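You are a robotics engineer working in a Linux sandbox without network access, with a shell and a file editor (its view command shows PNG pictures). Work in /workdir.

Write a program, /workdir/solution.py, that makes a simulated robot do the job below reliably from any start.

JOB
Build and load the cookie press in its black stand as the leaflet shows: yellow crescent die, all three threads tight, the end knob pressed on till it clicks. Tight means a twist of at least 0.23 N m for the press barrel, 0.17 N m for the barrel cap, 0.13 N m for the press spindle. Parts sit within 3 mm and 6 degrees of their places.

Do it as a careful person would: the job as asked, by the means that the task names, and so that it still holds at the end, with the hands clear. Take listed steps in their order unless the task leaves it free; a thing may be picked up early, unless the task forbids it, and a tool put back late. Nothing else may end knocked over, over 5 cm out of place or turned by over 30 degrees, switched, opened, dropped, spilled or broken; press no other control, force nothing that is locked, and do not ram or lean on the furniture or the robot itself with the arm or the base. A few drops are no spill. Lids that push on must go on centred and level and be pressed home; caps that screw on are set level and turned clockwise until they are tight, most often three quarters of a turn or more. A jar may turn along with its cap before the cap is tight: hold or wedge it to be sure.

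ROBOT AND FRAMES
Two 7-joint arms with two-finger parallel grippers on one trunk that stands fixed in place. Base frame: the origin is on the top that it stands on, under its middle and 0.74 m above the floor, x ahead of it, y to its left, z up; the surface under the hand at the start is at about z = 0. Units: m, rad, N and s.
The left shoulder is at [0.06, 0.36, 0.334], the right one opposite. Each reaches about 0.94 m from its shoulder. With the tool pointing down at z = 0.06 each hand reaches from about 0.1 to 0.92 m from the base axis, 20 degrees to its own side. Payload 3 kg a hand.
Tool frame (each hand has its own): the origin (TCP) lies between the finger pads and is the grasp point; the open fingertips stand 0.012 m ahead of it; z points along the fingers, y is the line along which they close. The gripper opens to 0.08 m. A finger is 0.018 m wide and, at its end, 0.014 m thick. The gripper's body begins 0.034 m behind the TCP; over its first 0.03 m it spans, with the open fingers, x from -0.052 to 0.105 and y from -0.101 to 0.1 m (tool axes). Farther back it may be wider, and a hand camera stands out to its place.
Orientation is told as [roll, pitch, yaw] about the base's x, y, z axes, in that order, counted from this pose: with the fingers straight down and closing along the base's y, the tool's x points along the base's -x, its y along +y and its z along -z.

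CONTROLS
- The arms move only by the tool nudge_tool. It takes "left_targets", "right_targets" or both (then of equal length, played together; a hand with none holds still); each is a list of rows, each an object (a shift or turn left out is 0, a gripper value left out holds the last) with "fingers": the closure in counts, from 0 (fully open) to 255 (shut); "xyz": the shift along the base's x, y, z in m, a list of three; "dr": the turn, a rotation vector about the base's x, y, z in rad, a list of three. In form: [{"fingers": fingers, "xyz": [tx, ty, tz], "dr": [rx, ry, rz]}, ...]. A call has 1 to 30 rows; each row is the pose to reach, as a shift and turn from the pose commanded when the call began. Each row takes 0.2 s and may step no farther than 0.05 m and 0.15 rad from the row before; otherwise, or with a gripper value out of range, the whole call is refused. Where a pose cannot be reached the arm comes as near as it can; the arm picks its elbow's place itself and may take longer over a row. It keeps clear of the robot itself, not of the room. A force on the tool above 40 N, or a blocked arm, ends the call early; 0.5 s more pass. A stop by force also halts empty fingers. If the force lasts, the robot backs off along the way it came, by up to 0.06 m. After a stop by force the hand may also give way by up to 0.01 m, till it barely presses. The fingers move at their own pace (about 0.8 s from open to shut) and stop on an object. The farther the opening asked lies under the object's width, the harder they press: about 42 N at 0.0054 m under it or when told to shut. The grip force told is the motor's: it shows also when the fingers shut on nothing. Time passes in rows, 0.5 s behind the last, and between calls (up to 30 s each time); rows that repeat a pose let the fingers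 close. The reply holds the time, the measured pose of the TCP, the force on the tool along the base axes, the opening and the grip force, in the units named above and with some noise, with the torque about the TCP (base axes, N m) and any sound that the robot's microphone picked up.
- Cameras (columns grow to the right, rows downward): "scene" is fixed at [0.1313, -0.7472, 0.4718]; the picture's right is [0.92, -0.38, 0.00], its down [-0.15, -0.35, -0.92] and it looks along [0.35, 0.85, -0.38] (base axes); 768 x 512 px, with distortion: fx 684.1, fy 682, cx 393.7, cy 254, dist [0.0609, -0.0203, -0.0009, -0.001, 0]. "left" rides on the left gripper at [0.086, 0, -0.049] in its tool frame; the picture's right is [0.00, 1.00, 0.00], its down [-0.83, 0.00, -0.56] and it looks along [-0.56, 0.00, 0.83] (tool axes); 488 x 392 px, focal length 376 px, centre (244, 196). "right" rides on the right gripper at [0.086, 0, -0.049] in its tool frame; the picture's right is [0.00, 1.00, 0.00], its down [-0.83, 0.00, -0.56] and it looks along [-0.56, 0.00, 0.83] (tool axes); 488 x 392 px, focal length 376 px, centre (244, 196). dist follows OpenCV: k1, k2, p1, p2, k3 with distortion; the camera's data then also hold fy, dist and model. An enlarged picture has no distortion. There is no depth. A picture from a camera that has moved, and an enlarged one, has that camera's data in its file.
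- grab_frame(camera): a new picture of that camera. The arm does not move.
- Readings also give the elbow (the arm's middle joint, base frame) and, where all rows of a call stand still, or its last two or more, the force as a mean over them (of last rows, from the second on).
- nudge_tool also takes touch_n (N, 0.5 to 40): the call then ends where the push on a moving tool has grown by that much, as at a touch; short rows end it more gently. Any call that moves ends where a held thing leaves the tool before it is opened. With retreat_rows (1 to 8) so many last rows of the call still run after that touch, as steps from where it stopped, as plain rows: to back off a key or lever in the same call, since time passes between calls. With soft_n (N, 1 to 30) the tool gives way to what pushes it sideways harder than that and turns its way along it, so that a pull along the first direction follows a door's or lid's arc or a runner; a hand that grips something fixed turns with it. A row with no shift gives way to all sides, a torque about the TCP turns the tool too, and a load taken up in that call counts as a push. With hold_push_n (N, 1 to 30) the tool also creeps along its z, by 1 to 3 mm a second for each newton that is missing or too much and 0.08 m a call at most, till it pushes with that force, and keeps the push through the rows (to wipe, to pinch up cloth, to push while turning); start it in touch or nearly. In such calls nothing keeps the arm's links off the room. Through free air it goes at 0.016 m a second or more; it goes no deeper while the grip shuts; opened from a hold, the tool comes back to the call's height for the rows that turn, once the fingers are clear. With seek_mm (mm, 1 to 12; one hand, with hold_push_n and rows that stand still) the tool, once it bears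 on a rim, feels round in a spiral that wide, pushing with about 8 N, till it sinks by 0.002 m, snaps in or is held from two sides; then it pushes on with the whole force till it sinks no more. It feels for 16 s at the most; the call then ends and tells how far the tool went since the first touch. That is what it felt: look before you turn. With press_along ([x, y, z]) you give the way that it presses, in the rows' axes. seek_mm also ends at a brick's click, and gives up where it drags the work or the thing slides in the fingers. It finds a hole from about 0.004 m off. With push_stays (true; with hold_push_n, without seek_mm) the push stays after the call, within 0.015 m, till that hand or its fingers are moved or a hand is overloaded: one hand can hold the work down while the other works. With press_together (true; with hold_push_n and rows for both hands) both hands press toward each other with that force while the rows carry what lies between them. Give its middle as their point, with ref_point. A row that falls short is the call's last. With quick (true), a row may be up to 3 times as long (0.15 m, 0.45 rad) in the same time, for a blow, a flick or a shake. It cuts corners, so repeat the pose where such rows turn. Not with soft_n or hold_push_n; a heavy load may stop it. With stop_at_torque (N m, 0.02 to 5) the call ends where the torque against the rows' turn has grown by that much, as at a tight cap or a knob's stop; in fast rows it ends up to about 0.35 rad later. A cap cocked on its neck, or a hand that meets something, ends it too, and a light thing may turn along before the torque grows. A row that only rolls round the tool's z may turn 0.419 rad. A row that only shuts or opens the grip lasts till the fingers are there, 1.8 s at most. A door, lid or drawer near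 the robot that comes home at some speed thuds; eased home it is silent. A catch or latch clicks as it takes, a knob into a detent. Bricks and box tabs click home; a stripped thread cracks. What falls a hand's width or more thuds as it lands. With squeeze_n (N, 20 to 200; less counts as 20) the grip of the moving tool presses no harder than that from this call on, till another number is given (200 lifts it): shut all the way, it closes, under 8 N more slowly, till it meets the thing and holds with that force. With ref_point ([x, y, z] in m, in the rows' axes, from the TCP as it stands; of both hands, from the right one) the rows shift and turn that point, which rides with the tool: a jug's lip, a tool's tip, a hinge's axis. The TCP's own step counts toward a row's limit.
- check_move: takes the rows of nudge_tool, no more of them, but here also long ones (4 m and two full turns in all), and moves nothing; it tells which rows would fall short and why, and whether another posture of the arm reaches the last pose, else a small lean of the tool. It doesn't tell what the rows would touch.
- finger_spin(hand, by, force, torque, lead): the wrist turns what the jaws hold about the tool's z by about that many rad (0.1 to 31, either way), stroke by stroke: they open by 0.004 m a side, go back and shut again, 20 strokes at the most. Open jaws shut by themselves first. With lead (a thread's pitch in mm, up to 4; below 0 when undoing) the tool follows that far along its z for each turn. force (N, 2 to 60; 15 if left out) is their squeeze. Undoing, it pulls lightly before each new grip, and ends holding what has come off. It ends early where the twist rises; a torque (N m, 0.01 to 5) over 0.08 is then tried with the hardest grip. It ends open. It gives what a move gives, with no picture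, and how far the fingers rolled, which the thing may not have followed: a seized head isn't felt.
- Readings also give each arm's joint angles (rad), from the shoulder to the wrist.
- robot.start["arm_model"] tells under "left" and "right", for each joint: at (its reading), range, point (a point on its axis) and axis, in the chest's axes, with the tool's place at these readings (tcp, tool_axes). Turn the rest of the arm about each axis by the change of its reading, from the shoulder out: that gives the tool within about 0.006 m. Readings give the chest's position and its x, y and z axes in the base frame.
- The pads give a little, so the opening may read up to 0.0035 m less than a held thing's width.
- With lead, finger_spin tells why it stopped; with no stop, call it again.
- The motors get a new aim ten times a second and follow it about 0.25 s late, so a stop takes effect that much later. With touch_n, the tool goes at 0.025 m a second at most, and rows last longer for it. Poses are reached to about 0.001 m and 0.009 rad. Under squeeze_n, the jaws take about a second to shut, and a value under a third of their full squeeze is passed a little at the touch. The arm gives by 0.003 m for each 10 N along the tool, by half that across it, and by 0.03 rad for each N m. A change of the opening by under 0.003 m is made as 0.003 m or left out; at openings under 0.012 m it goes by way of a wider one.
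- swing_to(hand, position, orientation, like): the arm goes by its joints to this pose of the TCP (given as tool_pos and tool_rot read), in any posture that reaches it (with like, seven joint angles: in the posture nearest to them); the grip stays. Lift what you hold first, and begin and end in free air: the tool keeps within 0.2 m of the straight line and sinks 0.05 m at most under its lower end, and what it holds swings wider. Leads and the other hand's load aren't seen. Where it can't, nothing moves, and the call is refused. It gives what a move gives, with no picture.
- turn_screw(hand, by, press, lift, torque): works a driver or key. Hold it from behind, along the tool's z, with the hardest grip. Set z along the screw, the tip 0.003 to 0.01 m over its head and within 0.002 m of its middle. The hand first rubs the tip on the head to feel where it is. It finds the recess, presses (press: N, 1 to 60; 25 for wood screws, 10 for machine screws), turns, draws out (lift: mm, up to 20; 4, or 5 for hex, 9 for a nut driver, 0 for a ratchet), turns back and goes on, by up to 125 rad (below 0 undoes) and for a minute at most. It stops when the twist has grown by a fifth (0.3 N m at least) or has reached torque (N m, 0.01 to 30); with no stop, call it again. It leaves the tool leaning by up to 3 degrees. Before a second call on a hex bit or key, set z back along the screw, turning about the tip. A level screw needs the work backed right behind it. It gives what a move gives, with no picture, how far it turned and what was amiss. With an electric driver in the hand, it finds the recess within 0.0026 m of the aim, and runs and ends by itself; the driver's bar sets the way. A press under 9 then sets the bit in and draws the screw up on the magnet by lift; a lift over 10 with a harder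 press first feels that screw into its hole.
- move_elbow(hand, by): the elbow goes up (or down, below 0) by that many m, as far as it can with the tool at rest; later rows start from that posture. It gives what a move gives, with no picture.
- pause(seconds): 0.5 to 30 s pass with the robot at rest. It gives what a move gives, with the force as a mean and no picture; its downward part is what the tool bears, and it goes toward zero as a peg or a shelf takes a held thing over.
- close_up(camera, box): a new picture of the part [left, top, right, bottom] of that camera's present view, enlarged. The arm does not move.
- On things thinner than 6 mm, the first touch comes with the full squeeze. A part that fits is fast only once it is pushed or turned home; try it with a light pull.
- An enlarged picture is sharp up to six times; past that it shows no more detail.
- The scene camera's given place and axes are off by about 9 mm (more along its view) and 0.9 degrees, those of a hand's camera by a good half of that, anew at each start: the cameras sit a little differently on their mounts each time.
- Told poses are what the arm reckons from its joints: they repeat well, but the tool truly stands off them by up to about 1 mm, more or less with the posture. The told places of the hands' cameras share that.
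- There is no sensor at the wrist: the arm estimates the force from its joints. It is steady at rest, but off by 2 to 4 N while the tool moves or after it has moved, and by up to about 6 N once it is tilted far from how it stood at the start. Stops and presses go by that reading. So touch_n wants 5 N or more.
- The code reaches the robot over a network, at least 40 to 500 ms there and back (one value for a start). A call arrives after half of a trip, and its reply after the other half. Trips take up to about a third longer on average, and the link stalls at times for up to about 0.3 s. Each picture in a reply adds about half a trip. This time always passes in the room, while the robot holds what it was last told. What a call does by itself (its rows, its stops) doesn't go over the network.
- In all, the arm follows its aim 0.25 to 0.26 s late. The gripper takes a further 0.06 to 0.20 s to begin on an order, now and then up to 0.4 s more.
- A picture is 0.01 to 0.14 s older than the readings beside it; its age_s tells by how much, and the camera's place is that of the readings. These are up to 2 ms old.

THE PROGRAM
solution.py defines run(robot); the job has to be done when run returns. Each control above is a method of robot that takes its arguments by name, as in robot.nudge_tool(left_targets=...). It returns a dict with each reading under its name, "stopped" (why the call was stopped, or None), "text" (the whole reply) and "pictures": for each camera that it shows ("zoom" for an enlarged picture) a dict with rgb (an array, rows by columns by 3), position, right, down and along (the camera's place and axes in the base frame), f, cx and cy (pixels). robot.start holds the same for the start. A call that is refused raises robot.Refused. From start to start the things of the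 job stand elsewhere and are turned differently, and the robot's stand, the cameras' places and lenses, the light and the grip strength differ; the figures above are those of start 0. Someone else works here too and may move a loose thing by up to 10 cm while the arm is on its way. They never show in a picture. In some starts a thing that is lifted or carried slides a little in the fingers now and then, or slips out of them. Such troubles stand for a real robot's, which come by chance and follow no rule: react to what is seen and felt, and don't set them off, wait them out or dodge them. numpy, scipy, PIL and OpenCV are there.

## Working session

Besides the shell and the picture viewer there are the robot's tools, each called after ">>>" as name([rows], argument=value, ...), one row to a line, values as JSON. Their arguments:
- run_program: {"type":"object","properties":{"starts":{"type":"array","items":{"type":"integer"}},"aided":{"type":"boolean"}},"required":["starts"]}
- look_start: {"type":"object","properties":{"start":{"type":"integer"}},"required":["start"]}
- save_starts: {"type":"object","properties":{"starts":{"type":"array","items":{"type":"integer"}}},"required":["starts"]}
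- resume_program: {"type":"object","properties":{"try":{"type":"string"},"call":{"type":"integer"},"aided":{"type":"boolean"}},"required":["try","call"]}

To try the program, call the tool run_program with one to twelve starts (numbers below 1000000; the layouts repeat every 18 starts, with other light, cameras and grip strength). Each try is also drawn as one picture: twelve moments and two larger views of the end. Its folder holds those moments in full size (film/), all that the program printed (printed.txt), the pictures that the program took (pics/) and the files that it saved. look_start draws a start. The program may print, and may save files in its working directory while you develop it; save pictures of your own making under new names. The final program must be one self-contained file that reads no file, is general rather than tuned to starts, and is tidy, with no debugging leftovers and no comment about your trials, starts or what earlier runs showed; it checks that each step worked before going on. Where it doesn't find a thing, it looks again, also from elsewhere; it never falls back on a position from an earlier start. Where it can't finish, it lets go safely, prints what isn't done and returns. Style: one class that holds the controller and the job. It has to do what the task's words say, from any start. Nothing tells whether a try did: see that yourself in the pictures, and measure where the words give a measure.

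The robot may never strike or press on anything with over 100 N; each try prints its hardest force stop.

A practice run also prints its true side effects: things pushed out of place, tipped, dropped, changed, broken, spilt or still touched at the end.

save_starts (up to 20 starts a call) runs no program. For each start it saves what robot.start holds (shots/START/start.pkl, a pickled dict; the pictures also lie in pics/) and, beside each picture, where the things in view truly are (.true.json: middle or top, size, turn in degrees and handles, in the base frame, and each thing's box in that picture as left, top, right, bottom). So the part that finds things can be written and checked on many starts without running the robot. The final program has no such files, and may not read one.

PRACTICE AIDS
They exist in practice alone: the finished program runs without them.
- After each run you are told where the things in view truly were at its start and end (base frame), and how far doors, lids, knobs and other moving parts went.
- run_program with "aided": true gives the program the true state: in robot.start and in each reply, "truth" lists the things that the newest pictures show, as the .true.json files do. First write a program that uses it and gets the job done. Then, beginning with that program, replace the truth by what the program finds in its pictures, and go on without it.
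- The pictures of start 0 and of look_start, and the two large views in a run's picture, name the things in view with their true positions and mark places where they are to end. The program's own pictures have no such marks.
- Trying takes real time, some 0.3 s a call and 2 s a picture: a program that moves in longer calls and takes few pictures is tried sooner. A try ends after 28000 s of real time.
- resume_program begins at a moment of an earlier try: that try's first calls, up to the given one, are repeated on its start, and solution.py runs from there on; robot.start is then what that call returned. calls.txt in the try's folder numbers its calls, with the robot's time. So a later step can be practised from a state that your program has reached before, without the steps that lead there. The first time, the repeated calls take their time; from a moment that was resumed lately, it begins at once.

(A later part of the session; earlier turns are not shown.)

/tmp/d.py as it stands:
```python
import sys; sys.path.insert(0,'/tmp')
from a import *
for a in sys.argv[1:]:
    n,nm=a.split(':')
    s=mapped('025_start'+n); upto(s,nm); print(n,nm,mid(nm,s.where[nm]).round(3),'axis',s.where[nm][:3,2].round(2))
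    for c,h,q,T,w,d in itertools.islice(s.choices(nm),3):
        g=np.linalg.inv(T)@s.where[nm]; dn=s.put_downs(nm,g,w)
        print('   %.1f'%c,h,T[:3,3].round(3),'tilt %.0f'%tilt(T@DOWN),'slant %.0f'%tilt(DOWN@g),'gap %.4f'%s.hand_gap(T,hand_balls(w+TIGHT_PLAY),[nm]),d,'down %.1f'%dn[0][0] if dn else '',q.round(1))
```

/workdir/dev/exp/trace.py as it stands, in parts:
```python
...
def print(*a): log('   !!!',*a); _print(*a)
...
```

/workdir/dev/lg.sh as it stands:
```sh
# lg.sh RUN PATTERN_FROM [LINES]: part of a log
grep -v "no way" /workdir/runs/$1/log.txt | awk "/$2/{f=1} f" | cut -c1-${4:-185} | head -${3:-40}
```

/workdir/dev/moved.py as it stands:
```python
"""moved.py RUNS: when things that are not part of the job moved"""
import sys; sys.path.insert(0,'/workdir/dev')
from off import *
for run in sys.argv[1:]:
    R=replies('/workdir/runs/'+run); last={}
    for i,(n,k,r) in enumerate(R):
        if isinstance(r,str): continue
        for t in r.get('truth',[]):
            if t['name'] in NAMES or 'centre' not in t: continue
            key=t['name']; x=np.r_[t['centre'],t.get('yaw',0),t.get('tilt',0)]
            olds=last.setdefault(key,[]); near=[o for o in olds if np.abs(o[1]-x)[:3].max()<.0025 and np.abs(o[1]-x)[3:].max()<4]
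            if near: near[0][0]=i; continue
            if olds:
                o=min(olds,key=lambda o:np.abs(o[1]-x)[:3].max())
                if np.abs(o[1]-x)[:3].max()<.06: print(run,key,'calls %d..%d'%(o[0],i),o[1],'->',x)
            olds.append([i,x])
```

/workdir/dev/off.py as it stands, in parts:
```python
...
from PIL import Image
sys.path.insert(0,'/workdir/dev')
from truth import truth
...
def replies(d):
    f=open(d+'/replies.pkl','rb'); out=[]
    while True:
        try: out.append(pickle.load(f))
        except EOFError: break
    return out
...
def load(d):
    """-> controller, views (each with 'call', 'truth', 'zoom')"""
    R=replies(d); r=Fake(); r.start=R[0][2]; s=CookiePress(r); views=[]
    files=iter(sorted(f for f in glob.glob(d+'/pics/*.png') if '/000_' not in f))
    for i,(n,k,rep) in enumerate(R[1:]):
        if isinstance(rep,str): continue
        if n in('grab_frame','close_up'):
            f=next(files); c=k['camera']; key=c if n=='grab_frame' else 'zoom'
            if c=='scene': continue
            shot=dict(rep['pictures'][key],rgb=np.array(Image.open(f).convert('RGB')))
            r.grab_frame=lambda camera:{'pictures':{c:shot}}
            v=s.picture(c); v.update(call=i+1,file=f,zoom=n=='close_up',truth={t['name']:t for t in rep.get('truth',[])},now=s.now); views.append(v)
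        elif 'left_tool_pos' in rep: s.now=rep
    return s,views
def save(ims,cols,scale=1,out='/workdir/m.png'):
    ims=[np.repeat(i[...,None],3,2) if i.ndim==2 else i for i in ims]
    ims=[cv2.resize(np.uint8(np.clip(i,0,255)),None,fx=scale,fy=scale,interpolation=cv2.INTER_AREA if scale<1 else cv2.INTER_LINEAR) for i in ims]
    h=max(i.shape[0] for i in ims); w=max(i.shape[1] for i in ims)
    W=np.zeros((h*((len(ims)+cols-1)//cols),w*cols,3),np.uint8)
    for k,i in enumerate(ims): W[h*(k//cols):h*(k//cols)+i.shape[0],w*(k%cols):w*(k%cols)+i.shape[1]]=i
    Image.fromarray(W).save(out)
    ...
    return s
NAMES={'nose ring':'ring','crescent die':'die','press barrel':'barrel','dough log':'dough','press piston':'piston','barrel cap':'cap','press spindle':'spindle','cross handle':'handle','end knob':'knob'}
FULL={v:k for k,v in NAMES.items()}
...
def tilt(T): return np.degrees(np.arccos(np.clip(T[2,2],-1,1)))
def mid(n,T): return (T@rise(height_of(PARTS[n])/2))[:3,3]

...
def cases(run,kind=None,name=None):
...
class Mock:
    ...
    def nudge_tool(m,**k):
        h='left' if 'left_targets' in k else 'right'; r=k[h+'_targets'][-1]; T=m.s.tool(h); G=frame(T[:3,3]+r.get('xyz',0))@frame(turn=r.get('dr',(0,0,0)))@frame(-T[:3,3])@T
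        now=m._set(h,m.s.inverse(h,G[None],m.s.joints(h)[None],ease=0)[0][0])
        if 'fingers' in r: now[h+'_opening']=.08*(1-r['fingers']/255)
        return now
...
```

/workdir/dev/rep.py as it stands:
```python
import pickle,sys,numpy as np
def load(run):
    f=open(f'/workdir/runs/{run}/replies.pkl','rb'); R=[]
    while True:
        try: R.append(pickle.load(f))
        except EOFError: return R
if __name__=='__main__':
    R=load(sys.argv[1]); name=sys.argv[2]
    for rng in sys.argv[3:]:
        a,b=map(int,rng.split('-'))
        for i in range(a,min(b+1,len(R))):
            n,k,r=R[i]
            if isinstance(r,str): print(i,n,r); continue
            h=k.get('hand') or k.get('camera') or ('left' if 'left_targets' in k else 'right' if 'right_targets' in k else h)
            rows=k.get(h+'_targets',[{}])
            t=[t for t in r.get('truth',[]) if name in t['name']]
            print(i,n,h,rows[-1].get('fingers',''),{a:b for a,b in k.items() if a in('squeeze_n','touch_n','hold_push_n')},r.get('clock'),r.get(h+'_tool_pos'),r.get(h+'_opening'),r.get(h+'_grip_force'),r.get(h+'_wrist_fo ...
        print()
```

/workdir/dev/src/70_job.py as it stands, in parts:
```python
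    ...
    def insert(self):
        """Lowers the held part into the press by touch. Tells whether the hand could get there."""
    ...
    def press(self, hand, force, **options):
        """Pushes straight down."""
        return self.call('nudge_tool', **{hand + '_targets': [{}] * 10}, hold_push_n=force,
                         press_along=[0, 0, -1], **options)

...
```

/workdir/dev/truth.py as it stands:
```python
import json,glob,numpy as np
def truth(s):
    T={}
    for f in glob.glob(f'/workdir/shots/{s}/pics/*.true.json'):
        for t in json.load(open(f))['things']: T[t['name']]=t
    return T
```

```bash
cd /workdir; bash dev/lg.sh 027_start14 "study spindle" 60 215 | grep -v "last look"
```

```text
 378  835 study spindle mid [ 0.3096 -0.1602  0.0613] t0.0 y28.6 true [0.31, -0.16, 0.063] t0 y-90.0 share 0.49 (3s)
 380  842 approach left tool [0.3096 -0.1602 0.0921 t0.0 y-46.4] grip [0.0 0.0 85.0 | 0.0 0.0 105.0] direct True 
 389  852 pick open 0.0224 force 30.2 grip [-0.1 0.0 85.0 | 0.1 0.0 104.9] 
 394  858 check_grip [-1.4 -0.4 84.9 | 1.0 0.1 104.9] mid [0.2786 0.1303 0.1924] true [0.28, 0.13, 0.194] t0 y-59.0 share 0.54 
 396  862 glide left goal [0.2789 0.1298 0.1949 t1.0 y-15.1] at [0.2794 0.1296 0.1970 t1.2 y-14.9] touch F[0.2, 0.1, 0.3] 
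 398  923 call [0.2792 0.1307 0.1927 t0.4 y-95.7] fingers rolled: 17.104 / strokes: 6 
 399  985 call [0.2791 0.1314 0.1900 t0.6 y14.5] fingers rolled: 10.629 / strokes: 6 / stopped: the twist at the wrist rose to the torque asked for 
 410 1005 study spindle mid [0.2797 0.1299 0.1589] t0.7 y-0.4 true [0.28, 0.13, 0.16] t0 y-154.0 share 0.50 
 420 1031 study handle mid [ 0.2502 -0.1334  0.015 ] t0.0 y-92.5 true [0.251, -0.134, 0.015] t0 y87.0 share 0.64 (4s)
 422 1042 approach left tool [0.2502 -0.1334 0.0265 t0.0 y87.5] grip [0.0 0.0 18.5 | 0.0 0.0 -0.0] direct True 
 431 1053 pick open 0.0256 force 27.5 grip [-0.3 0.0 18.6 | 0.2 -0.0 -0.1] 
 436 1060 check_grip [0.0 0.0 19.0 | 0.4 -0.0 -0.2] mid [0.2789 0.13   0.2338] true [0.28, 0.13, 0.234] t0 y180.0 share 0.64 
 438 1064 glide left goal [0.2791 0.1300 0.2060 t0.4 y179.4] at [0.2789 0.1306 0.2223 t0.3 y179.5] touch F[1.0, 0.6, -0.2] 
 439 1081 press {'seek_mm': 4} at [0.2794 0.1296 0.2217 t0.2 y179.4] the left tool went since the first touch: [-0.0002, -0.0008, 0.0] 
 444 1088 press {} at [0.2805 0.1288 0.2215 t0.2 y176.0]  
 444 1088 turn_in [0.2805 0.1288 0.2215 t0.2 y176.0] 
   !!! Trying again: the handle did not go in
 451 1099 check_grip [-0.1 0.0 18.3 | -0.1 -0.0 -0.2] mid [ 0.3081 -0.06    0.0555] true [0.309, -0.061, 0.056] t2 y90.0 share 0.64 
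 453 1103 glide left goal [0.3080 -0.0601 0.0201 t0.4 y90.0] at [0.3082 -0.0596 0.0261 t0.2 y89.8] touch F[-0.7, 1.9, -1.6] 
 455 1107 put_down done 
 461 1117 study handle mid [ 0.3077 -0.0601  0.0152] t0.0 y-90.0 true [0.309, -0.061, 0.015] t0 y90.0 share 0.63 (4s)
 462 1123 approach left tool [0.3077 -0.0601 0.0267 t0.0 y-90.0] grip [0.0 0.0 18.5 | 0.0 0.0 180.0] direct True 
 473 1135 pick open 0.0256 force 29.2 grip [0.4 0.0 19.0 | 0.3 0.0 -180.0] 
 480 1144 check_grip [0.0 0.2 18.7 | 0.7 -0.0 -180.0] mid [0.279  0.1297 0.2344] true [0.279, 0.13, 0.234] t0 y179.0 share 0.71 
 484 1150 glide left goal [0.2787 0.1303 0.2057 t0.7 y-0.4] at [0.2789 0.1304 0.2228 t1.0 y-0.5] touch F[0.3, -0.3, -1.6] 
 485 1167 press {'seek_mm': 4} at [0.2797 0.1288 0.2221 t0.8 y-1.3] the left tool went since the first touch: [0.0003, -0.0011, 0.0001] 
 490 1175 press {} at [0.2789 0.1303 0.2220 t1.1 y-10.6]  
 490 1175 turn_in [0.2789 0.1303 0.2220 t1.1 y-10.6] 
   !!! Trying again: the handle did not go in
 497 1187 check_grip [0.1 0.3 18.9 | 0.1 -0.0 -180.0] mid [ 0.3081 -0.06    0.0542] true [0.308, -0.06, 0.054] t2 y120.0 share 0.65 
 499 1191 glide left goal [0.3081 -0.0597 0.0209 t0.7 y-60.0] at [0.3082 -0.0598 0.0267 t0.7 y-60.3] touch F[-0.1, 1.6, -0.5] 
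 501 1194 put_down done 
 508 1205 study handle mid [ 0.3076 -0.0592  0.0148] t0.0 y-60.2 true [0.309, -0.06, 0.015] t0 y120.0 share 0.62 (4s)
 510 1214 approach left tool [0.3076 -0.0592 0.0263 t0.0 y119.8] grip [0.0 0.0 18.5 | 0.0 0.0 -0.0] direct True 
 522 1227 pick open 0.0256 force 27.9 grip [0.0 0.0 17.9 | -0.1 -0.0 0.3] 
 526 1232 check_grip [-0.0 -0.1 17.8 | 0.1 0.0 0.3] mid [0.2787 0.1302 0.2339] true [0.279, 0.13, 0.234] t0 y120.0 share 0.63 
 528 1236 glide left goal [0.2790 0.1301 0.2048 t0.1 y119.9] at [0.2790 0.1301 0.2213 t0.4 y119.7] touch F[0.9, 2.0, 1.4] 
 529 1253 press {'seek_mm': 4} at [0.2782 0.1304 0.2212 t0.3 y118.9] the left tool went since the first touch: [-0.001, 0.0004, 0.0] 
 534 1259 press {} at [0.2794 0.1300 0.2206 t0.2 y118.0]  
 534 1259 turn_in [0.2794 0.1300 0.2206 t0.2 y118.0] 
   !!! Trying again: the handle did not go in
 540 1268 check_grip [0.0 0.0 17.3 | -0.5 0.0 0.3] mid [ 0.3083 -0.0599  0.0553] true [0.309, -0.061, 0.056] t2 y119.0 share 0.64 
 544 1273 glide left goal [0.3081 -0.0600 0.0193 t0.1 y120.0] at [0.3078 -0.0607 0.0253 t0.2 y120.0] touch F[0.7, -0.7, 0.3] 
 546 1277 put_down done 
 552 1287 study handle mid [ 0.3079 -0.0611  0.0152] t0.0 y-60.4 true [0.309, -0.061, 0.015] t0 y120.0 share 0.62 (4s)
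 553 1294 approach left tool [0.3091 -0.0632 0.0263 t20.0 y-60.4] grip [3.9 0.0 17.8 | -19.6 -0.0 180.0] direct True 
 562 1305 pick open 0.0256 force 29.9 grip [4.0 0.0 17.3 | -19.7 0.0 -179.9] 
 567 1310 check_grip [4.2 -0.1 17.6 | -19.6 0.0 -179.9] mid [0.2789 0.1302 0.2337] true [0.279, 0.131, 0.234] t0 y120.0 share 0.69 
 569 1314 glide left goal [0.2799 0.1282 0.2049 t20.0 y-60.3] at [0.2806 0.1278 0.2215 t20.2 y-60.3] touch F[0.0, 1.7, 2.4] 
 570 1331 press {'seek_mm': 4} at [0.2813 0.1265 0.2213 t20.2 y-61.5] the left tool went since the first touch: [0.0005, -0.001, 0.0] 
 575 1338 press {} at [0.2804 0.1277 0.2209 t20.0 y-63.7]  
 575 1338 turn_in [0.2804 0.1277 0.2209 t20.0 y-63.7] 
   !!! Trying again: the handle did not go in
 582 1347 check_grip [4.5 0.1 17.1 | -21.3 -0.0 -179.8] mid [ 0.2923 -0.0124  0.0548] true [0.292, -0.011, 0.055] t2 y120.0 share 0.72 
 584 1351 glide left goal [0.2930 -0.0139 0.0205 t20.0 y-60.0] at [0.2931 -0.0139 0.0257 t20.1 y-59.7] touch F[-0.2, -1.0, -0.7] 
 586 1355 put_down done 
 593 1366 study handle mid [ 0.2907 -0.011   0.0152] t0.0 y-59.9 true [0.292, -0.011, 0.015] t0 y120.0 share 0.64 (4s)
 594 1374 approach left tool [0.2919 -0.0131 0.0263 t20.0 y120.1] grip [-3.9 0.0 17.8 | 19.6 0.0 0.0] direct True 
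 604 1385 pick open 0.0256 force 28.0 grip [-3.6 0.0 17.9 | 19.6 -0.0 0.4] 
 610 1392 check_grip [-3.6 -0.1 18.0 | 19.6 0.0 0.4] mid [0.2784 0.1307 0.2338] true [0.279, 0.13, 0.234] t0 y119.0 share 0.68 
```

```bash
cd /workdir; bash dev/lg.sh 027_start16 "study barrel" 50 200 | grep -v "last look"; echo; bash dev/lg.sh 027_start9 "study die" 22 170 | grep -v "last look"
```

```text
 144  280 study barrel mid [0.3539 0.4616 0.026 ] t92.2 y-104.6 true [0.354, 0.462, 0.025] t93 y72.0 share 0.38 (5s)
 144  280 approach none 
   !!! Trying again: the barrel cannot be reached
 163  336 study barrel mid [0.354  0.4616 0.0258] t92.1 y-104.9 true [0.354, 0.462, 0.025] t93 y72.0 share 0.38 (5s)
 163  336 approach none 
   !!! Trying again: the barrel cannot be reached
 182  390 study barrel mid [0.3539 0.4617 0.0256] t92.2 y-104.9 true [0.354, 0.462, 0.025] t93 y72.0 share 0.39 (5s)
 185  407 approach right tool [0.3402 0.4617 0.0312 t30.1 y165.2] grip [-60.0 -0.0 7.0 | 57.3 -0.0 90.0] direct False 
   !!! Trying again: the fingers did not get round the barrel
 205  441 study barrel mid [0.3532 0.4626 0.0264] t93.1 y-104.8 true [0.354, 0.462, 0.025] t93 y72.0 share 0.36 (5s)
 208  460 approach left tool [0.3500 0.4586 0.0344 t32.6 y160.3] grip [-46.3 -0.0 17.7 | 56.4 -0.0 83.8] direct False 
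 219  474 pick open 0.0441 force 25.3 grip [-45.7 0.0 17.6 | 56.5 0.0 83.9] 
 224  484 check_grip [-45.9 0.0 16.3 | 56.7 0.0 84.9] mid [0.1971 0.0684 0.0899] true [0.195, 0.069, 0.089] t10 y137.0 share 0.37 
 226  488 glide left goal [0.2040 0.0634 0.0473 t70.3 y150.0] at [0.2046 0.0629 0.0545 t70.3 y149.3] touch F[1.7, -0.2, 2.0] 
 228  493 put_down done 
 238  516 study barrel unknown true [0.202, 0.064, 0.048] t0 y137.0 share 0.26 (5s)
 264  556 map_table 12 views; missing []; leaflets ['[0.5040 0.1340 0.0000 t0.0 y-7.0]', '[0.5380 0.7700 0.0000 t0.0 y0.0]'] (10s)
 273  585 study barrel mid [0.2014 0.0647 0.0466] t0.0 y-0.1 true [0.202, 0.064, 0.048] t0 y137.0 share 0.39 (5s)
 276  598 approach right tool [0.2014 0.0647 0.0796 t0.0 y29.9] grip [-0.0 -0.0 80.0 | 0.0 0.0 -150.0] direct True 
 286  610 glide right goal [0.2010 0.0662 0.1399 t0.1 y29.8] at [0.2008 0.0661 0.1377 t0.2 y29.8] ght hand): the held thing left the tool; the commanded pose is now the F[1.0, 1.4, -3.0] 
   !!! Trying again: the barrel did not come up with the hand
 316  652 map_table 12 views; missing []; leaflets ['[0.5040 0.1340 0.0000 t0.0 y-7.0]', '[0.5380 0.7700 0.0000 t0.0 y0.0]'] (10s)
 325  680 study barrel mid [0.1995 0.0659 0.0559] t0.0 y0.4 true [0.2, 0.065, 0.048] t0 y134.0 share 0.32 (5s)
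 329  696 approach right tool [0.1995 0.0659 0.0889 t0.0 y30.4] grip [-0.0 0.0 80.0 | 0.0 0.0 -150.0] direct True 
 338  708 pick open 0.0445 force 25.7 grip [-0.6 0.0 79.7 | 0.1 0.0 -150.0] 
 344  714 check_grip [0.9 -0.2 79.8 | -0.9 0.0 -150.0] mid [0.3295 0.0809 0.0853] true [0.33, 0.08, 0.077] t1 y104.0 share 0.33 
 346  717 glide right goal [0.3301 0.0803 0.0953 t0.9 y0.1] at [0.3305 0.0801 0.1081 t1.2 y0.1] touch F[1.5, -0.2, 0.6] 
 347  734 press {'seek_mm': 4} at [0.3273 0.0827 0.1078 t1.5 y-1.5] the right tool went since the first touch: [-0.0031, 0.0023, 0.0001] 
   !!! Trying again: the barrel did not go in
 353  742 check_grip [1.6 -0.1 79.6 | -1.2 0.0 -150.0] mid [ 0.3243 -0.0597  0.0952] true [0.326, -0.061, 0.087] t2 y105.0 share 0.36 
 357  747 glide right goal [0.3244 -0.0602 0.0818 t0.9 y-0.0] at [0.3247 -0.0591 0.1026 t0.7 y-0.0] touch F[1.4, 0.7, -1.0] 
 359  751 put_down done 
 371  774 study barrel mid [ 0.3245 -0.0596  0.0573] t0.0 y-29.9 true [0.325, -0.06, 0.069] t0 y105.0 share 0.31 (5s)
 372  783 approach left tool [0.3245 -0.0596 0.0903 t0.0 y-89.9] grip [-0.0 0.0 80.0 | 0.0 0.0 120.0] direct True 
 381  795 pick open 0.0445 force 25.7 grip [0.0 0.0 80.4 | 0.1 -0.0 120.1] 
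 385  800 check_grip [-1.4 0.1 80.3 | 0.9 -0.0 120.1] mid [0.3286 0.0815 0.0852] true [0.33, 0.08, 0.096] t0 y135.0 share 0.31 
 387  804 glide left goal [0.3298 0.0804 0.0958 t0.9 y-59.9] at [0.3300 0.0799 0.0969 t1.0 y-59.5] touch F[0.2, 1.0, 2.4] 
 389  871 call [0.3297 0.0812 0.0963 t0.8 y-100.1] fingers rolled: 16.406 / strokes: 6 
 390  908 call [0.3308 0.0816 0.0974 t0.5 y40.4] fingers rolled: 3.316 / strokes: 4 / stopped: the twist at the wrist rose to the torque asked for 
 400  930 study barrel mid [0.3298 0.0809 0.0599] t0.3 y0.3 true [0.33, 0.08, 0.06] t0 y87.0 share 0.50 (3s)
 406  944 study dough mid [0.3416 0.2995 0.0339] t0.0 y46.9 true [0.342, 0.298, 0.034] t0 y1.0 share 0.59 
 408  951 approach right tool [0.3416 0.2995 0.0524 t0.0 y46.9] grip [0.0 0.0 44.0 | 0.0 0.0 180.0] direct True 
 427  974 pick open 0.0315 force 1.3 grip [-0.4 0.0 44.2 | 0.1 -0.0 -180.0] 

 110  206 study die mid [0.1997 0.3215 0.0169] t0.0 y0.2 true [0.201, 0.321, 0.018] t0 y-93.0 share 0.82 
 110  206 in_the_way barrel 
 116  219 study barrel unknown true [0.295, 0.383, 0.033] t93 y13.0 share 0.18 (5s)
 143  254 map_table 12 views; missing []; leaflets ['[0.4280 0.0360 0.0000 t0.0 y5.0]', '[0.4840 0.7700 0.0000 t0.0 y0.0]'] (10s)
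 152  283 study barrel mid [0.2935 0.384  0.0327] t92.0 y-170.4 true [0.295, 0.383, 0.033] t93 y13.0 share 0.42 (5s)
 158  302 approach left tool [0.2940 0.4090 0.0399 t30.9 y94.6] grip [-71.9 0.0 -3.2 | 56.4 0.0 84.3] direct False 
 163  307 glide left goal [0.2948 0.4078 0.0399 t30.8 y94.7] at [0.2953 0.4073 0.0401 t30.8 y95.0] touch F[-4.3, -2.4, -0.1] 
 167  313 pick open 0.0440 force 26.7 grip [-71.4 0.0 -2.6 | 56.4 0.0 84.4] 
 172  322 check_grip [-71.4 -0.0 -2.5 | 56.5 0.0 84.4] mid [0.1641 0.02   0.066 ] true [0.164, 0.02, 0.066] t90 y-30.0 share 0.30 
 176  328 glide left goal [0.1759 0.0406 0.0299 t9.9 y60.0] at [0.1764 0.0400 0.0349 t9.8 y60.0] touch F[0.3, -1.9, 0.8] 
 178  331 put_down done 
 191  360 study die mid [0.1999 0.3217 0.0172] t0.0 y-0.0 true [0.201, 0.321, 0.018] t0 y-93.0 share 0.74 
 194  368 approach right tool [0.2007 0.3209 0.0245 t10.0 y-45.0] grip [0.4 0.0 9.5 | -9.9 0.0 134.6] direct True 
   !!! Trying again: the fingers did not get round the die
 209  388 study die mid [0.1997 0.3215 0.0171] t0.0 y-0.1 true [0.201, 0.321, 0.018] t0 y-93.0 share 0.77 
 211  394 approach right tool [0.2005 0.3207 0.0245 t10.0 y-45.1] grip [0.4 0.0 9.5 | -9.9 0.0 134.6] direct True 
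 220  405 pick open 0.0429 force 26.8 grip [-0.2 0.0 9.9 | -9.8 -0.0 134.8] 
 225  410 check_grip [0.2 0.1 10.4 | -10.4 -0.0 134.7] mid [0.2786 0.0801 0.039 ] true [0.279, 0.081, 0.04] t0 y-92.0 share 0.81 
 227  412 glide right goal [0.2804 0.0794 0.0409 t10.4 y-44.7] at [0.2807 0.0794 0.0411 t10.4 y-44.6]  F[-0.2, 0.1, -1.1] 
```

```bash
cd /workdir; bash dev/lg.sh 027_start14 "^ 610" 8 215; python3 dev/rep.py 027_start9 "crescent die" 194-200 | cut -c1-250; python3 dev/rep.py 027_start9 "crescent die" 211-217 | cut -c1-250; python3 - <<'E'
import sys; sys.path.insert(0,'/workdir/dev')
from off import *
R=replies('/workdir/runs/027_start9')
for i in range(195,201):
    print(i,[l for l in R[i][2]['text'].split('\n') if not l.startswith(('left','right','clock','chest'))][:3], R[i][2].get('right_joint angles'))
ims=[]
for c in cases('027_start16','study','barrel'):
    if c['call'] in(238,325,371):
        s=c['s']; ims+=[v['rgb'] for v in c['views']]; print(c['call'],mid('barrel',s.where['barrel']),tilt(s.where['barrel']),c['truth']['centre'])
print(len(ims)); save(ims[:3]+ims[-9:-6]+ims[-3:],3,.75)
E
python3 dev/moved.py 027_start16 2>&1 | cut -c1-200 | head
```

```text
 610 1392 check_grip [-3.6 -0.1 18.0 | 19.6 0.0 0.4] mid [0.2784 0.1307 0.2338] true [0.279, 0.13, 0.234] t0 y119.0 share 0.68 
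 613 1397 glide left goal [0.2805 0.1277 0.2051 t20.0 y119.9] at [0.2810 0.1280 0.2223 t20.3 y120.0] touch F[-0.2, 1.6, -1.2] 
 614 1414 press {'seek_mm': 4} at [0.2807 0.1269 0.2218 t20.0 y118.8] the left tool went since the first touch: [-0.0001, -0.0009, 0.0] 
 619 1425 press {} at [0.2786 0.1268 0.2082 t20.1 y76.1]  
 619 1425 turn_in [0.2786 0.1268 0.2082 t20.1 y76.1] 
 630 1448 study handle mid [0.2794 0.1297 0.1979] t0.3 y75.8 true [0.28, 0.13, 0.198] t0 y76.0 share 0.63 (8s)
 640 1480 study knob mid [ 0.2816 -0.2094  0.0108] t31.4 y43.7 true [0.283, -0.211, 0.012] t32 y169.0 share 0.63 
 642 1492 approach left tool [0.2834 -0.2146 0.0197 t31.4 y109.0] grip [0.0 -0.0 18.5 | -0.0 -0.0 -118.3] direct True 
194 swing_to right  {} 367.6 [0.2077, 0.3134, 0.0839] 0.0515 0.1 [0.0, 0.9, -0.1]  [([0.201, 0.321, 0.018], 0)]
195 nudge_tool right  {} 368.4 [0.207, 0.3152, 0.0729] 0.0515 0.1 [0.1, -0.7, 0.4]  [([0.201, 0.321, 0.018], 0)]
196 nudge_tool right  {} 369.2 [0.207, 0.3148, 0.0741] 0.0515 0.0 [-0.4, 0.2, 0.6]  [([0.201, 0.321, 0.018], 0)]
197 close_up right  {} None None None None None  [([0.201, 0.321, 0.018], 0)]
198 nudge_tool right  {} 370.4 [0.2041, 0.3162, 0.0492] 0.0515 0.1 [0.6, -0.1, -1.2]  [([0.201, 0.321, 0.018], 0)]
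199 nudge_tool right  {} 371.2 [0.2043, 0.3163, 0.0495] 0.0515 0.1 [0.9, 0.4, -0.6]  [([0.201, 0.321, 0.018], 0)]
200 close_up right  {} None None None None None  [([0.201, 0.321, 0.018], 0)]

211 swing_to right  {} 394.0 [0.208, 0.3133, 0.0832] 0.0515 0.0 [-0.2, -0.7, 0.5]  [([0.201, 0.321, 0.018], 0)]
212 nudge_tool right  {} 394.8 [0.2062, 0.3143, 0.0734] 0.0515 0.0 [0.7, -0.6, -1.9]  [([0.201, 0.321, 0.018], 0)]
213 close_up right  {} None None None None None  [([0.201, 0.321, 0.018], 0)]
214 nudge_tool right  {} 395.9 [0.2036, 0.3167, 0.0493] 0.0515 0.1 [-0.2, 0.6, -1.0]  [([0.201, 0.321, 0.018], 0)]
215 close_up right  {} None None None None None  [([0.201, 0.321, 0.018], 0)]
216 nudge_tool right  {'touch_n': 7} 398.8 [0.2024, 0.3193, 0.0245] 0.0515 0.1 [-1.3, 0.7, -0.6]  [([0.201, 0.321, 0.018], 0)]
217 nudge_tool right 255 {'squeeze_n': 30} 400.7 [0.2021, 0.3194, 0.0245] 0.0429 27.3 [-1.3, 0.7, -0.3]  [([0.202, 0.322, 0.018], 0)]

195 [] [0.538, 1.1, 0.963, 1.637, -0.941, 0.853, -0.555]
196 [] [0.536, 1.098, 0.965, 1.639, -0.941, 0.853, -0.555]
197 ['1.02 times; it has an f, cx and cy of its own'] None
198 [] [0.564, 1.129, 0.925, 1.627, -0.967, 0.808, -0.532]
199 [] [0.571, 1.131, 0.927, 1.613, -0.958, 0.834, -0.546]
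200 ['1.00 times; it has an f, cx and cy of its own'] None
238 [0.1966 0.0676 0.0506] 11.515632240840516 [0.202, 0.064, 0.048]
325 [0.2005 0.0645 0.0574] 1.159335569428399 [0.2, 0.065, 0.048]
371 [ 0.3249 -0.0589  0.0552] 0.5429915558512314 [0.325, -0.06, 0.069]
9
027_start16 middle bearing block calls 193..194 [  0.325   0.507   0.021 -93.      0.   ] -> [  0.326   0.51    0.021 -93.      0.   ]
```

View /workdir/m.png

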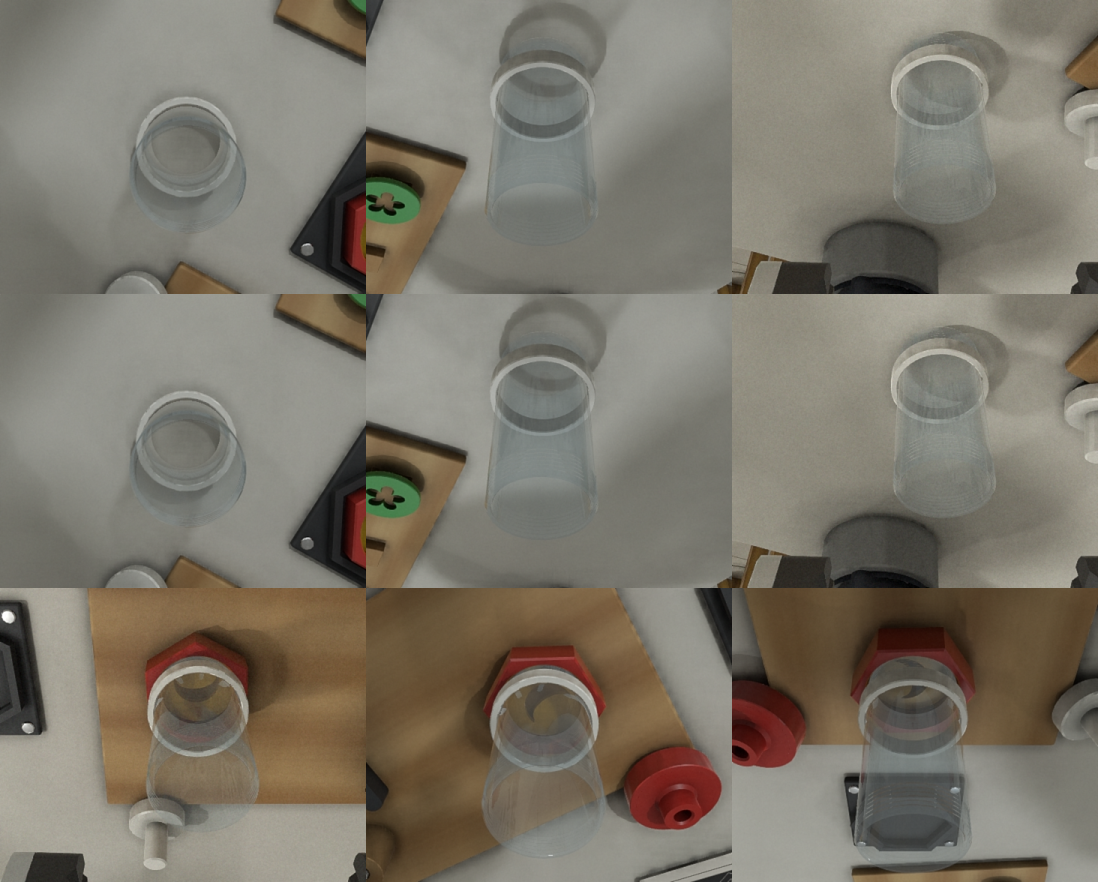

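```bash
cd /workdir; python3 - <<'E'
import sys; sys.path.insert(0,'/workdir/dev')
from off import *
R=replies('/workdir/runs/027_start9')
for i in range(201,204):
    r=R[i][2]; print(i,R[i][0],{k:(v[-1] if 'targets' in k else v) for k,v in R[i][1].items()},r.get('right_tool_pos'),r.get('right_wrist_force'),r.get('stopped'),[l for l in r['text'].split('\n') if not l.startswith(('left','right','clock','chest'))][:3])
R=replies('/workdir/runs/027_start16'); last={}
for i,(n,k,r) in enumerate(R[:372]):
    if isinstance(r,dict):
        for t in r.get('truth',[]):
            if t['name'] in('cross handle','press piston','barrel cap','end knob'):
                if t['name'] not in last or np.abs(np.subtract(last[t['name']],t['centre'])).max()>.003: print(i,t['name'],t['centre']); last[t['name']]=t['centre']
E
```

```text
201 nudge_tool {'right_targets': {'xyz': [np.float64(-0.0032294816816363925), np.float64(0.0029290334954804043), np.float64(-0.02524663802204656)], 'dr': [np.float64(0.005030452082515615), np.float64(0.00127288094245192), np.float64(-0.0029506835993178414)]}, 'touch_n': 7} [0.2019, 0.318, 0.0312] [0.1, 0.0, 0.5] None []
202 nudge_tool {'right_targets': {'xyz': [np.float64(0.007023963175094988), np.float64(-0.006829245253274663), np.float64(0.05919480847663531)], 'dr': [np.float64(0.0), np.float64(0.0), np.float64(0.0)]}} [0.2091, 0.3112, 0.0903] [0.2, -0.4, -0.7] None []
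203 swing_to {'hand': 'right', 'position': [np.float64(0.2097207674653801), np.float64(0.31164289447455035), np.float64(0.1308967249020792)], 'orientation': [np.float64(0.002054660301628042), np.float64(-0.17249786092565023), np.float64(2.3572994237141485)], 'like': [np.float64(0.4815933007605815), np.float64(1.0126737423588683), np.float64(1.0421360666609312), np.float64(1.6713131865013928), np.float64(-0.8788964386919761), np.float64(0.9245870787645114), np.float64(-0.5711658451527434)]} [0.2099, 0.3114, 0.1311] [-0.7, -0.3, -0.5] None []
0 press piston [0.22, -0.034, 0.024]
0 cross handle [0.29, -0.181, 0.015]
0 barrel cap [0.418, -0.023, 0.02]
0 end knob [0.291, -0.281, 0.009]
```

```bash
cd /workdir; python3 - <<'E'
import sys; sys.path.insert(0,'/workdir/dev')
from off import *
R=replies('/workdir/runs/027_start9')
for i in (199,201,216):
    r=R[i][2]; print(i,len(R[i][1]['right_targets']),r['clock'],[l for l in r['text'].split('\n') if not l.startswith(('left','chest'))])
# all unstopped moves that fell short
for run in sorted(glob.glob('/workdir/runs/02[457]_*')):
    if not os.path.exists(run+'/replies.pkl'): continue
    R=replies(run); now=R[0][2]; m=[]
    for i,(n,k,r) in enumerate(R):
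        if isinstance(r,dict) and 'left_tool_pos' in r:
            if n=='nudge_tool' and not r['stopped'] and 'hold_push_n' not in k:
                h='left' if 'left_targets' in k else 'right'; x=np.array(k[h+'_targets'][-1].get('xyz',[0,0,0]))
                miss=np.linalg.norm(np.array(now[h+'_tool_pos'])+x-r[h+'_tool_pos'])
                if miss>.0025: m.append('%d:%.1f%s%s'%(i,miss*1e3,'T' if 'touch_n' in k else '','r' if '(row' in r['text'] else ''))
            now=r
    print(run[-11:],m)
E
```

```text
199 1 371.2 ['clock: 371.2', 'right_tool_pos: [0.2043, 0.3163, 0.0495]', 'right_tool_rot: [0.004, -0.164, 2.358]', 'right_wrist_force: [0.9, 0.4, -0.6]', 'right_ft_torque: [-0.18, -0.06, 0.17]', 'right_opening: 0.0515', 'right_grip_force: 0.1', 'right_joint angles: [0.571, 1.131, 0.927, 1.613, -0.958, 0.834, -0.546]', 'right_elbow: [0.283, -0.139, 0.424]', "right joints allow a turn about the tool's z of: [0.175, -1.047]"]
201 6 373.0 ['clock: 373.0', 'right_tool_pos: [0.2019, 0.318, 0.0312]', 'right_tool_rot: [0.002, -0.164, 2.358]', 'right_wrist_force: [0.1, 0.0, 0.5]', 'right_ft_torque: [0.0, -0.22, 0.23]', 'right_opening: 0.0515', 'right_grip_force: 0.0', 'right_joint angles: [0.597, 1.161, 0.901, 1.59, -0.97, 0.813, -0.545]', 'right_elbow: [0.2801, -0.1321, 0.413]', "right hand out of reach, approached as far as the arm can: row 5 (row 5: the arm would meet the robot's body; short by 0.003 m and 0.0 rad)", "right joints allow a turn about the tool's z of: [0.175, 0.0]"]
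216 6 398.8 ['clock: 398.8', 'right_tool_pos: [0.2024, 0.3193, 0.0245]', 'right_tool_rot: [0.0, -0.166, 2.356]', 'right_wrist_force: [-1.3, 0.7, -0.6]', 'right_ft_torque: [-0.04, -0.21, 0.14]', 'right_opening: 0.0515', 'right_grip_force: 0.1', 'right_joint angles: [0.379, 1.714, 1.44, 1.548, -1.644, 1.286, -0.426]', 'right_elbow: [0.3191, -0.169, 0.2781]', "right joints allow a turn about the tool's z of: [0.175, 0.0]"]
/024_start1 ['406:2.6T', '521:3.4', '588:11.6']
024_start10 ['110:20.7r', '111:20.8r', '112:20.8r', '465:10.2']
/024_start4 ['409:12.7']
/024_start5 ['592:12.6']
025_start12 ['501:11.6']
025_start13 ['93:2.8']
025_start14 ['113:20.3r', '114:20.4r', '115:20.4r', '148:20.4r', '149:20.5r', '150:20.5r', '164:20.0r', '165:20.1r', '166:20.1r', '187:21.0r', '188:21.0r', '189:21.0r', '203:22.9r', '204:23.0r', '205:22.9r', '222:26.0Tr', '235:5.7r', '236:5.9r', '237:5.9r', '252:2.5', '255:27.5Tr', '277:23.6r', '278:23.7r', '279:23.7r', '292:21.5r', '293:21.3r', '294:21.3r', '307:22.3r', '308:22.4r', '309:22.4r', '331:21.9r', '332:22.0r', '333:22.0r', '346:3.2r', '350:24.9Tr']
025_start15 ['511:3.0', '512:3.2', '513:3.1r', '532:21.0Tr', '548:2.5r', '549:2.6', '550:2.7', '552:27.4Tr', '566:8.4Tr', '607:4.8r', '608:3.7r', '609:3.8r', '620:3.7r', '621:3.0r', '622:3.0', '641:22.7Tr', '655:3.3r', '656:3.5', '657:3.5r', '675:21.4Tr', '737:5.4Tr', '757:7.2Tr', '771:12.1Tr', '895:10.2']
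025_start16 ['153:20.5r']
/025_start6 ['94:7.0', '372:3.5', '375:3.1', '393:15.7', '396:15.9', '412:13.7', '414:3.5', '415:17.3', '432:16.6', '435:16.3', '455:14.8', '458:14.8', '471:5.5', '474:6.0', '487:8.2', '490:8.9', '505:12.8']
/025_start8 []
/025_start9 []
027_start14 ['207:10.0r', '447:3.7', '493:3.8', '537:2.8', '663:11.8']
027_start16 ['194:4.3T', '195:4.8', '350:3.3', '354:6.9', '670:9.2']
/027_start6 ['548:12.3']
/027_start9 ['201:7.1Tr', '418:3.3', '637:11.2']
```

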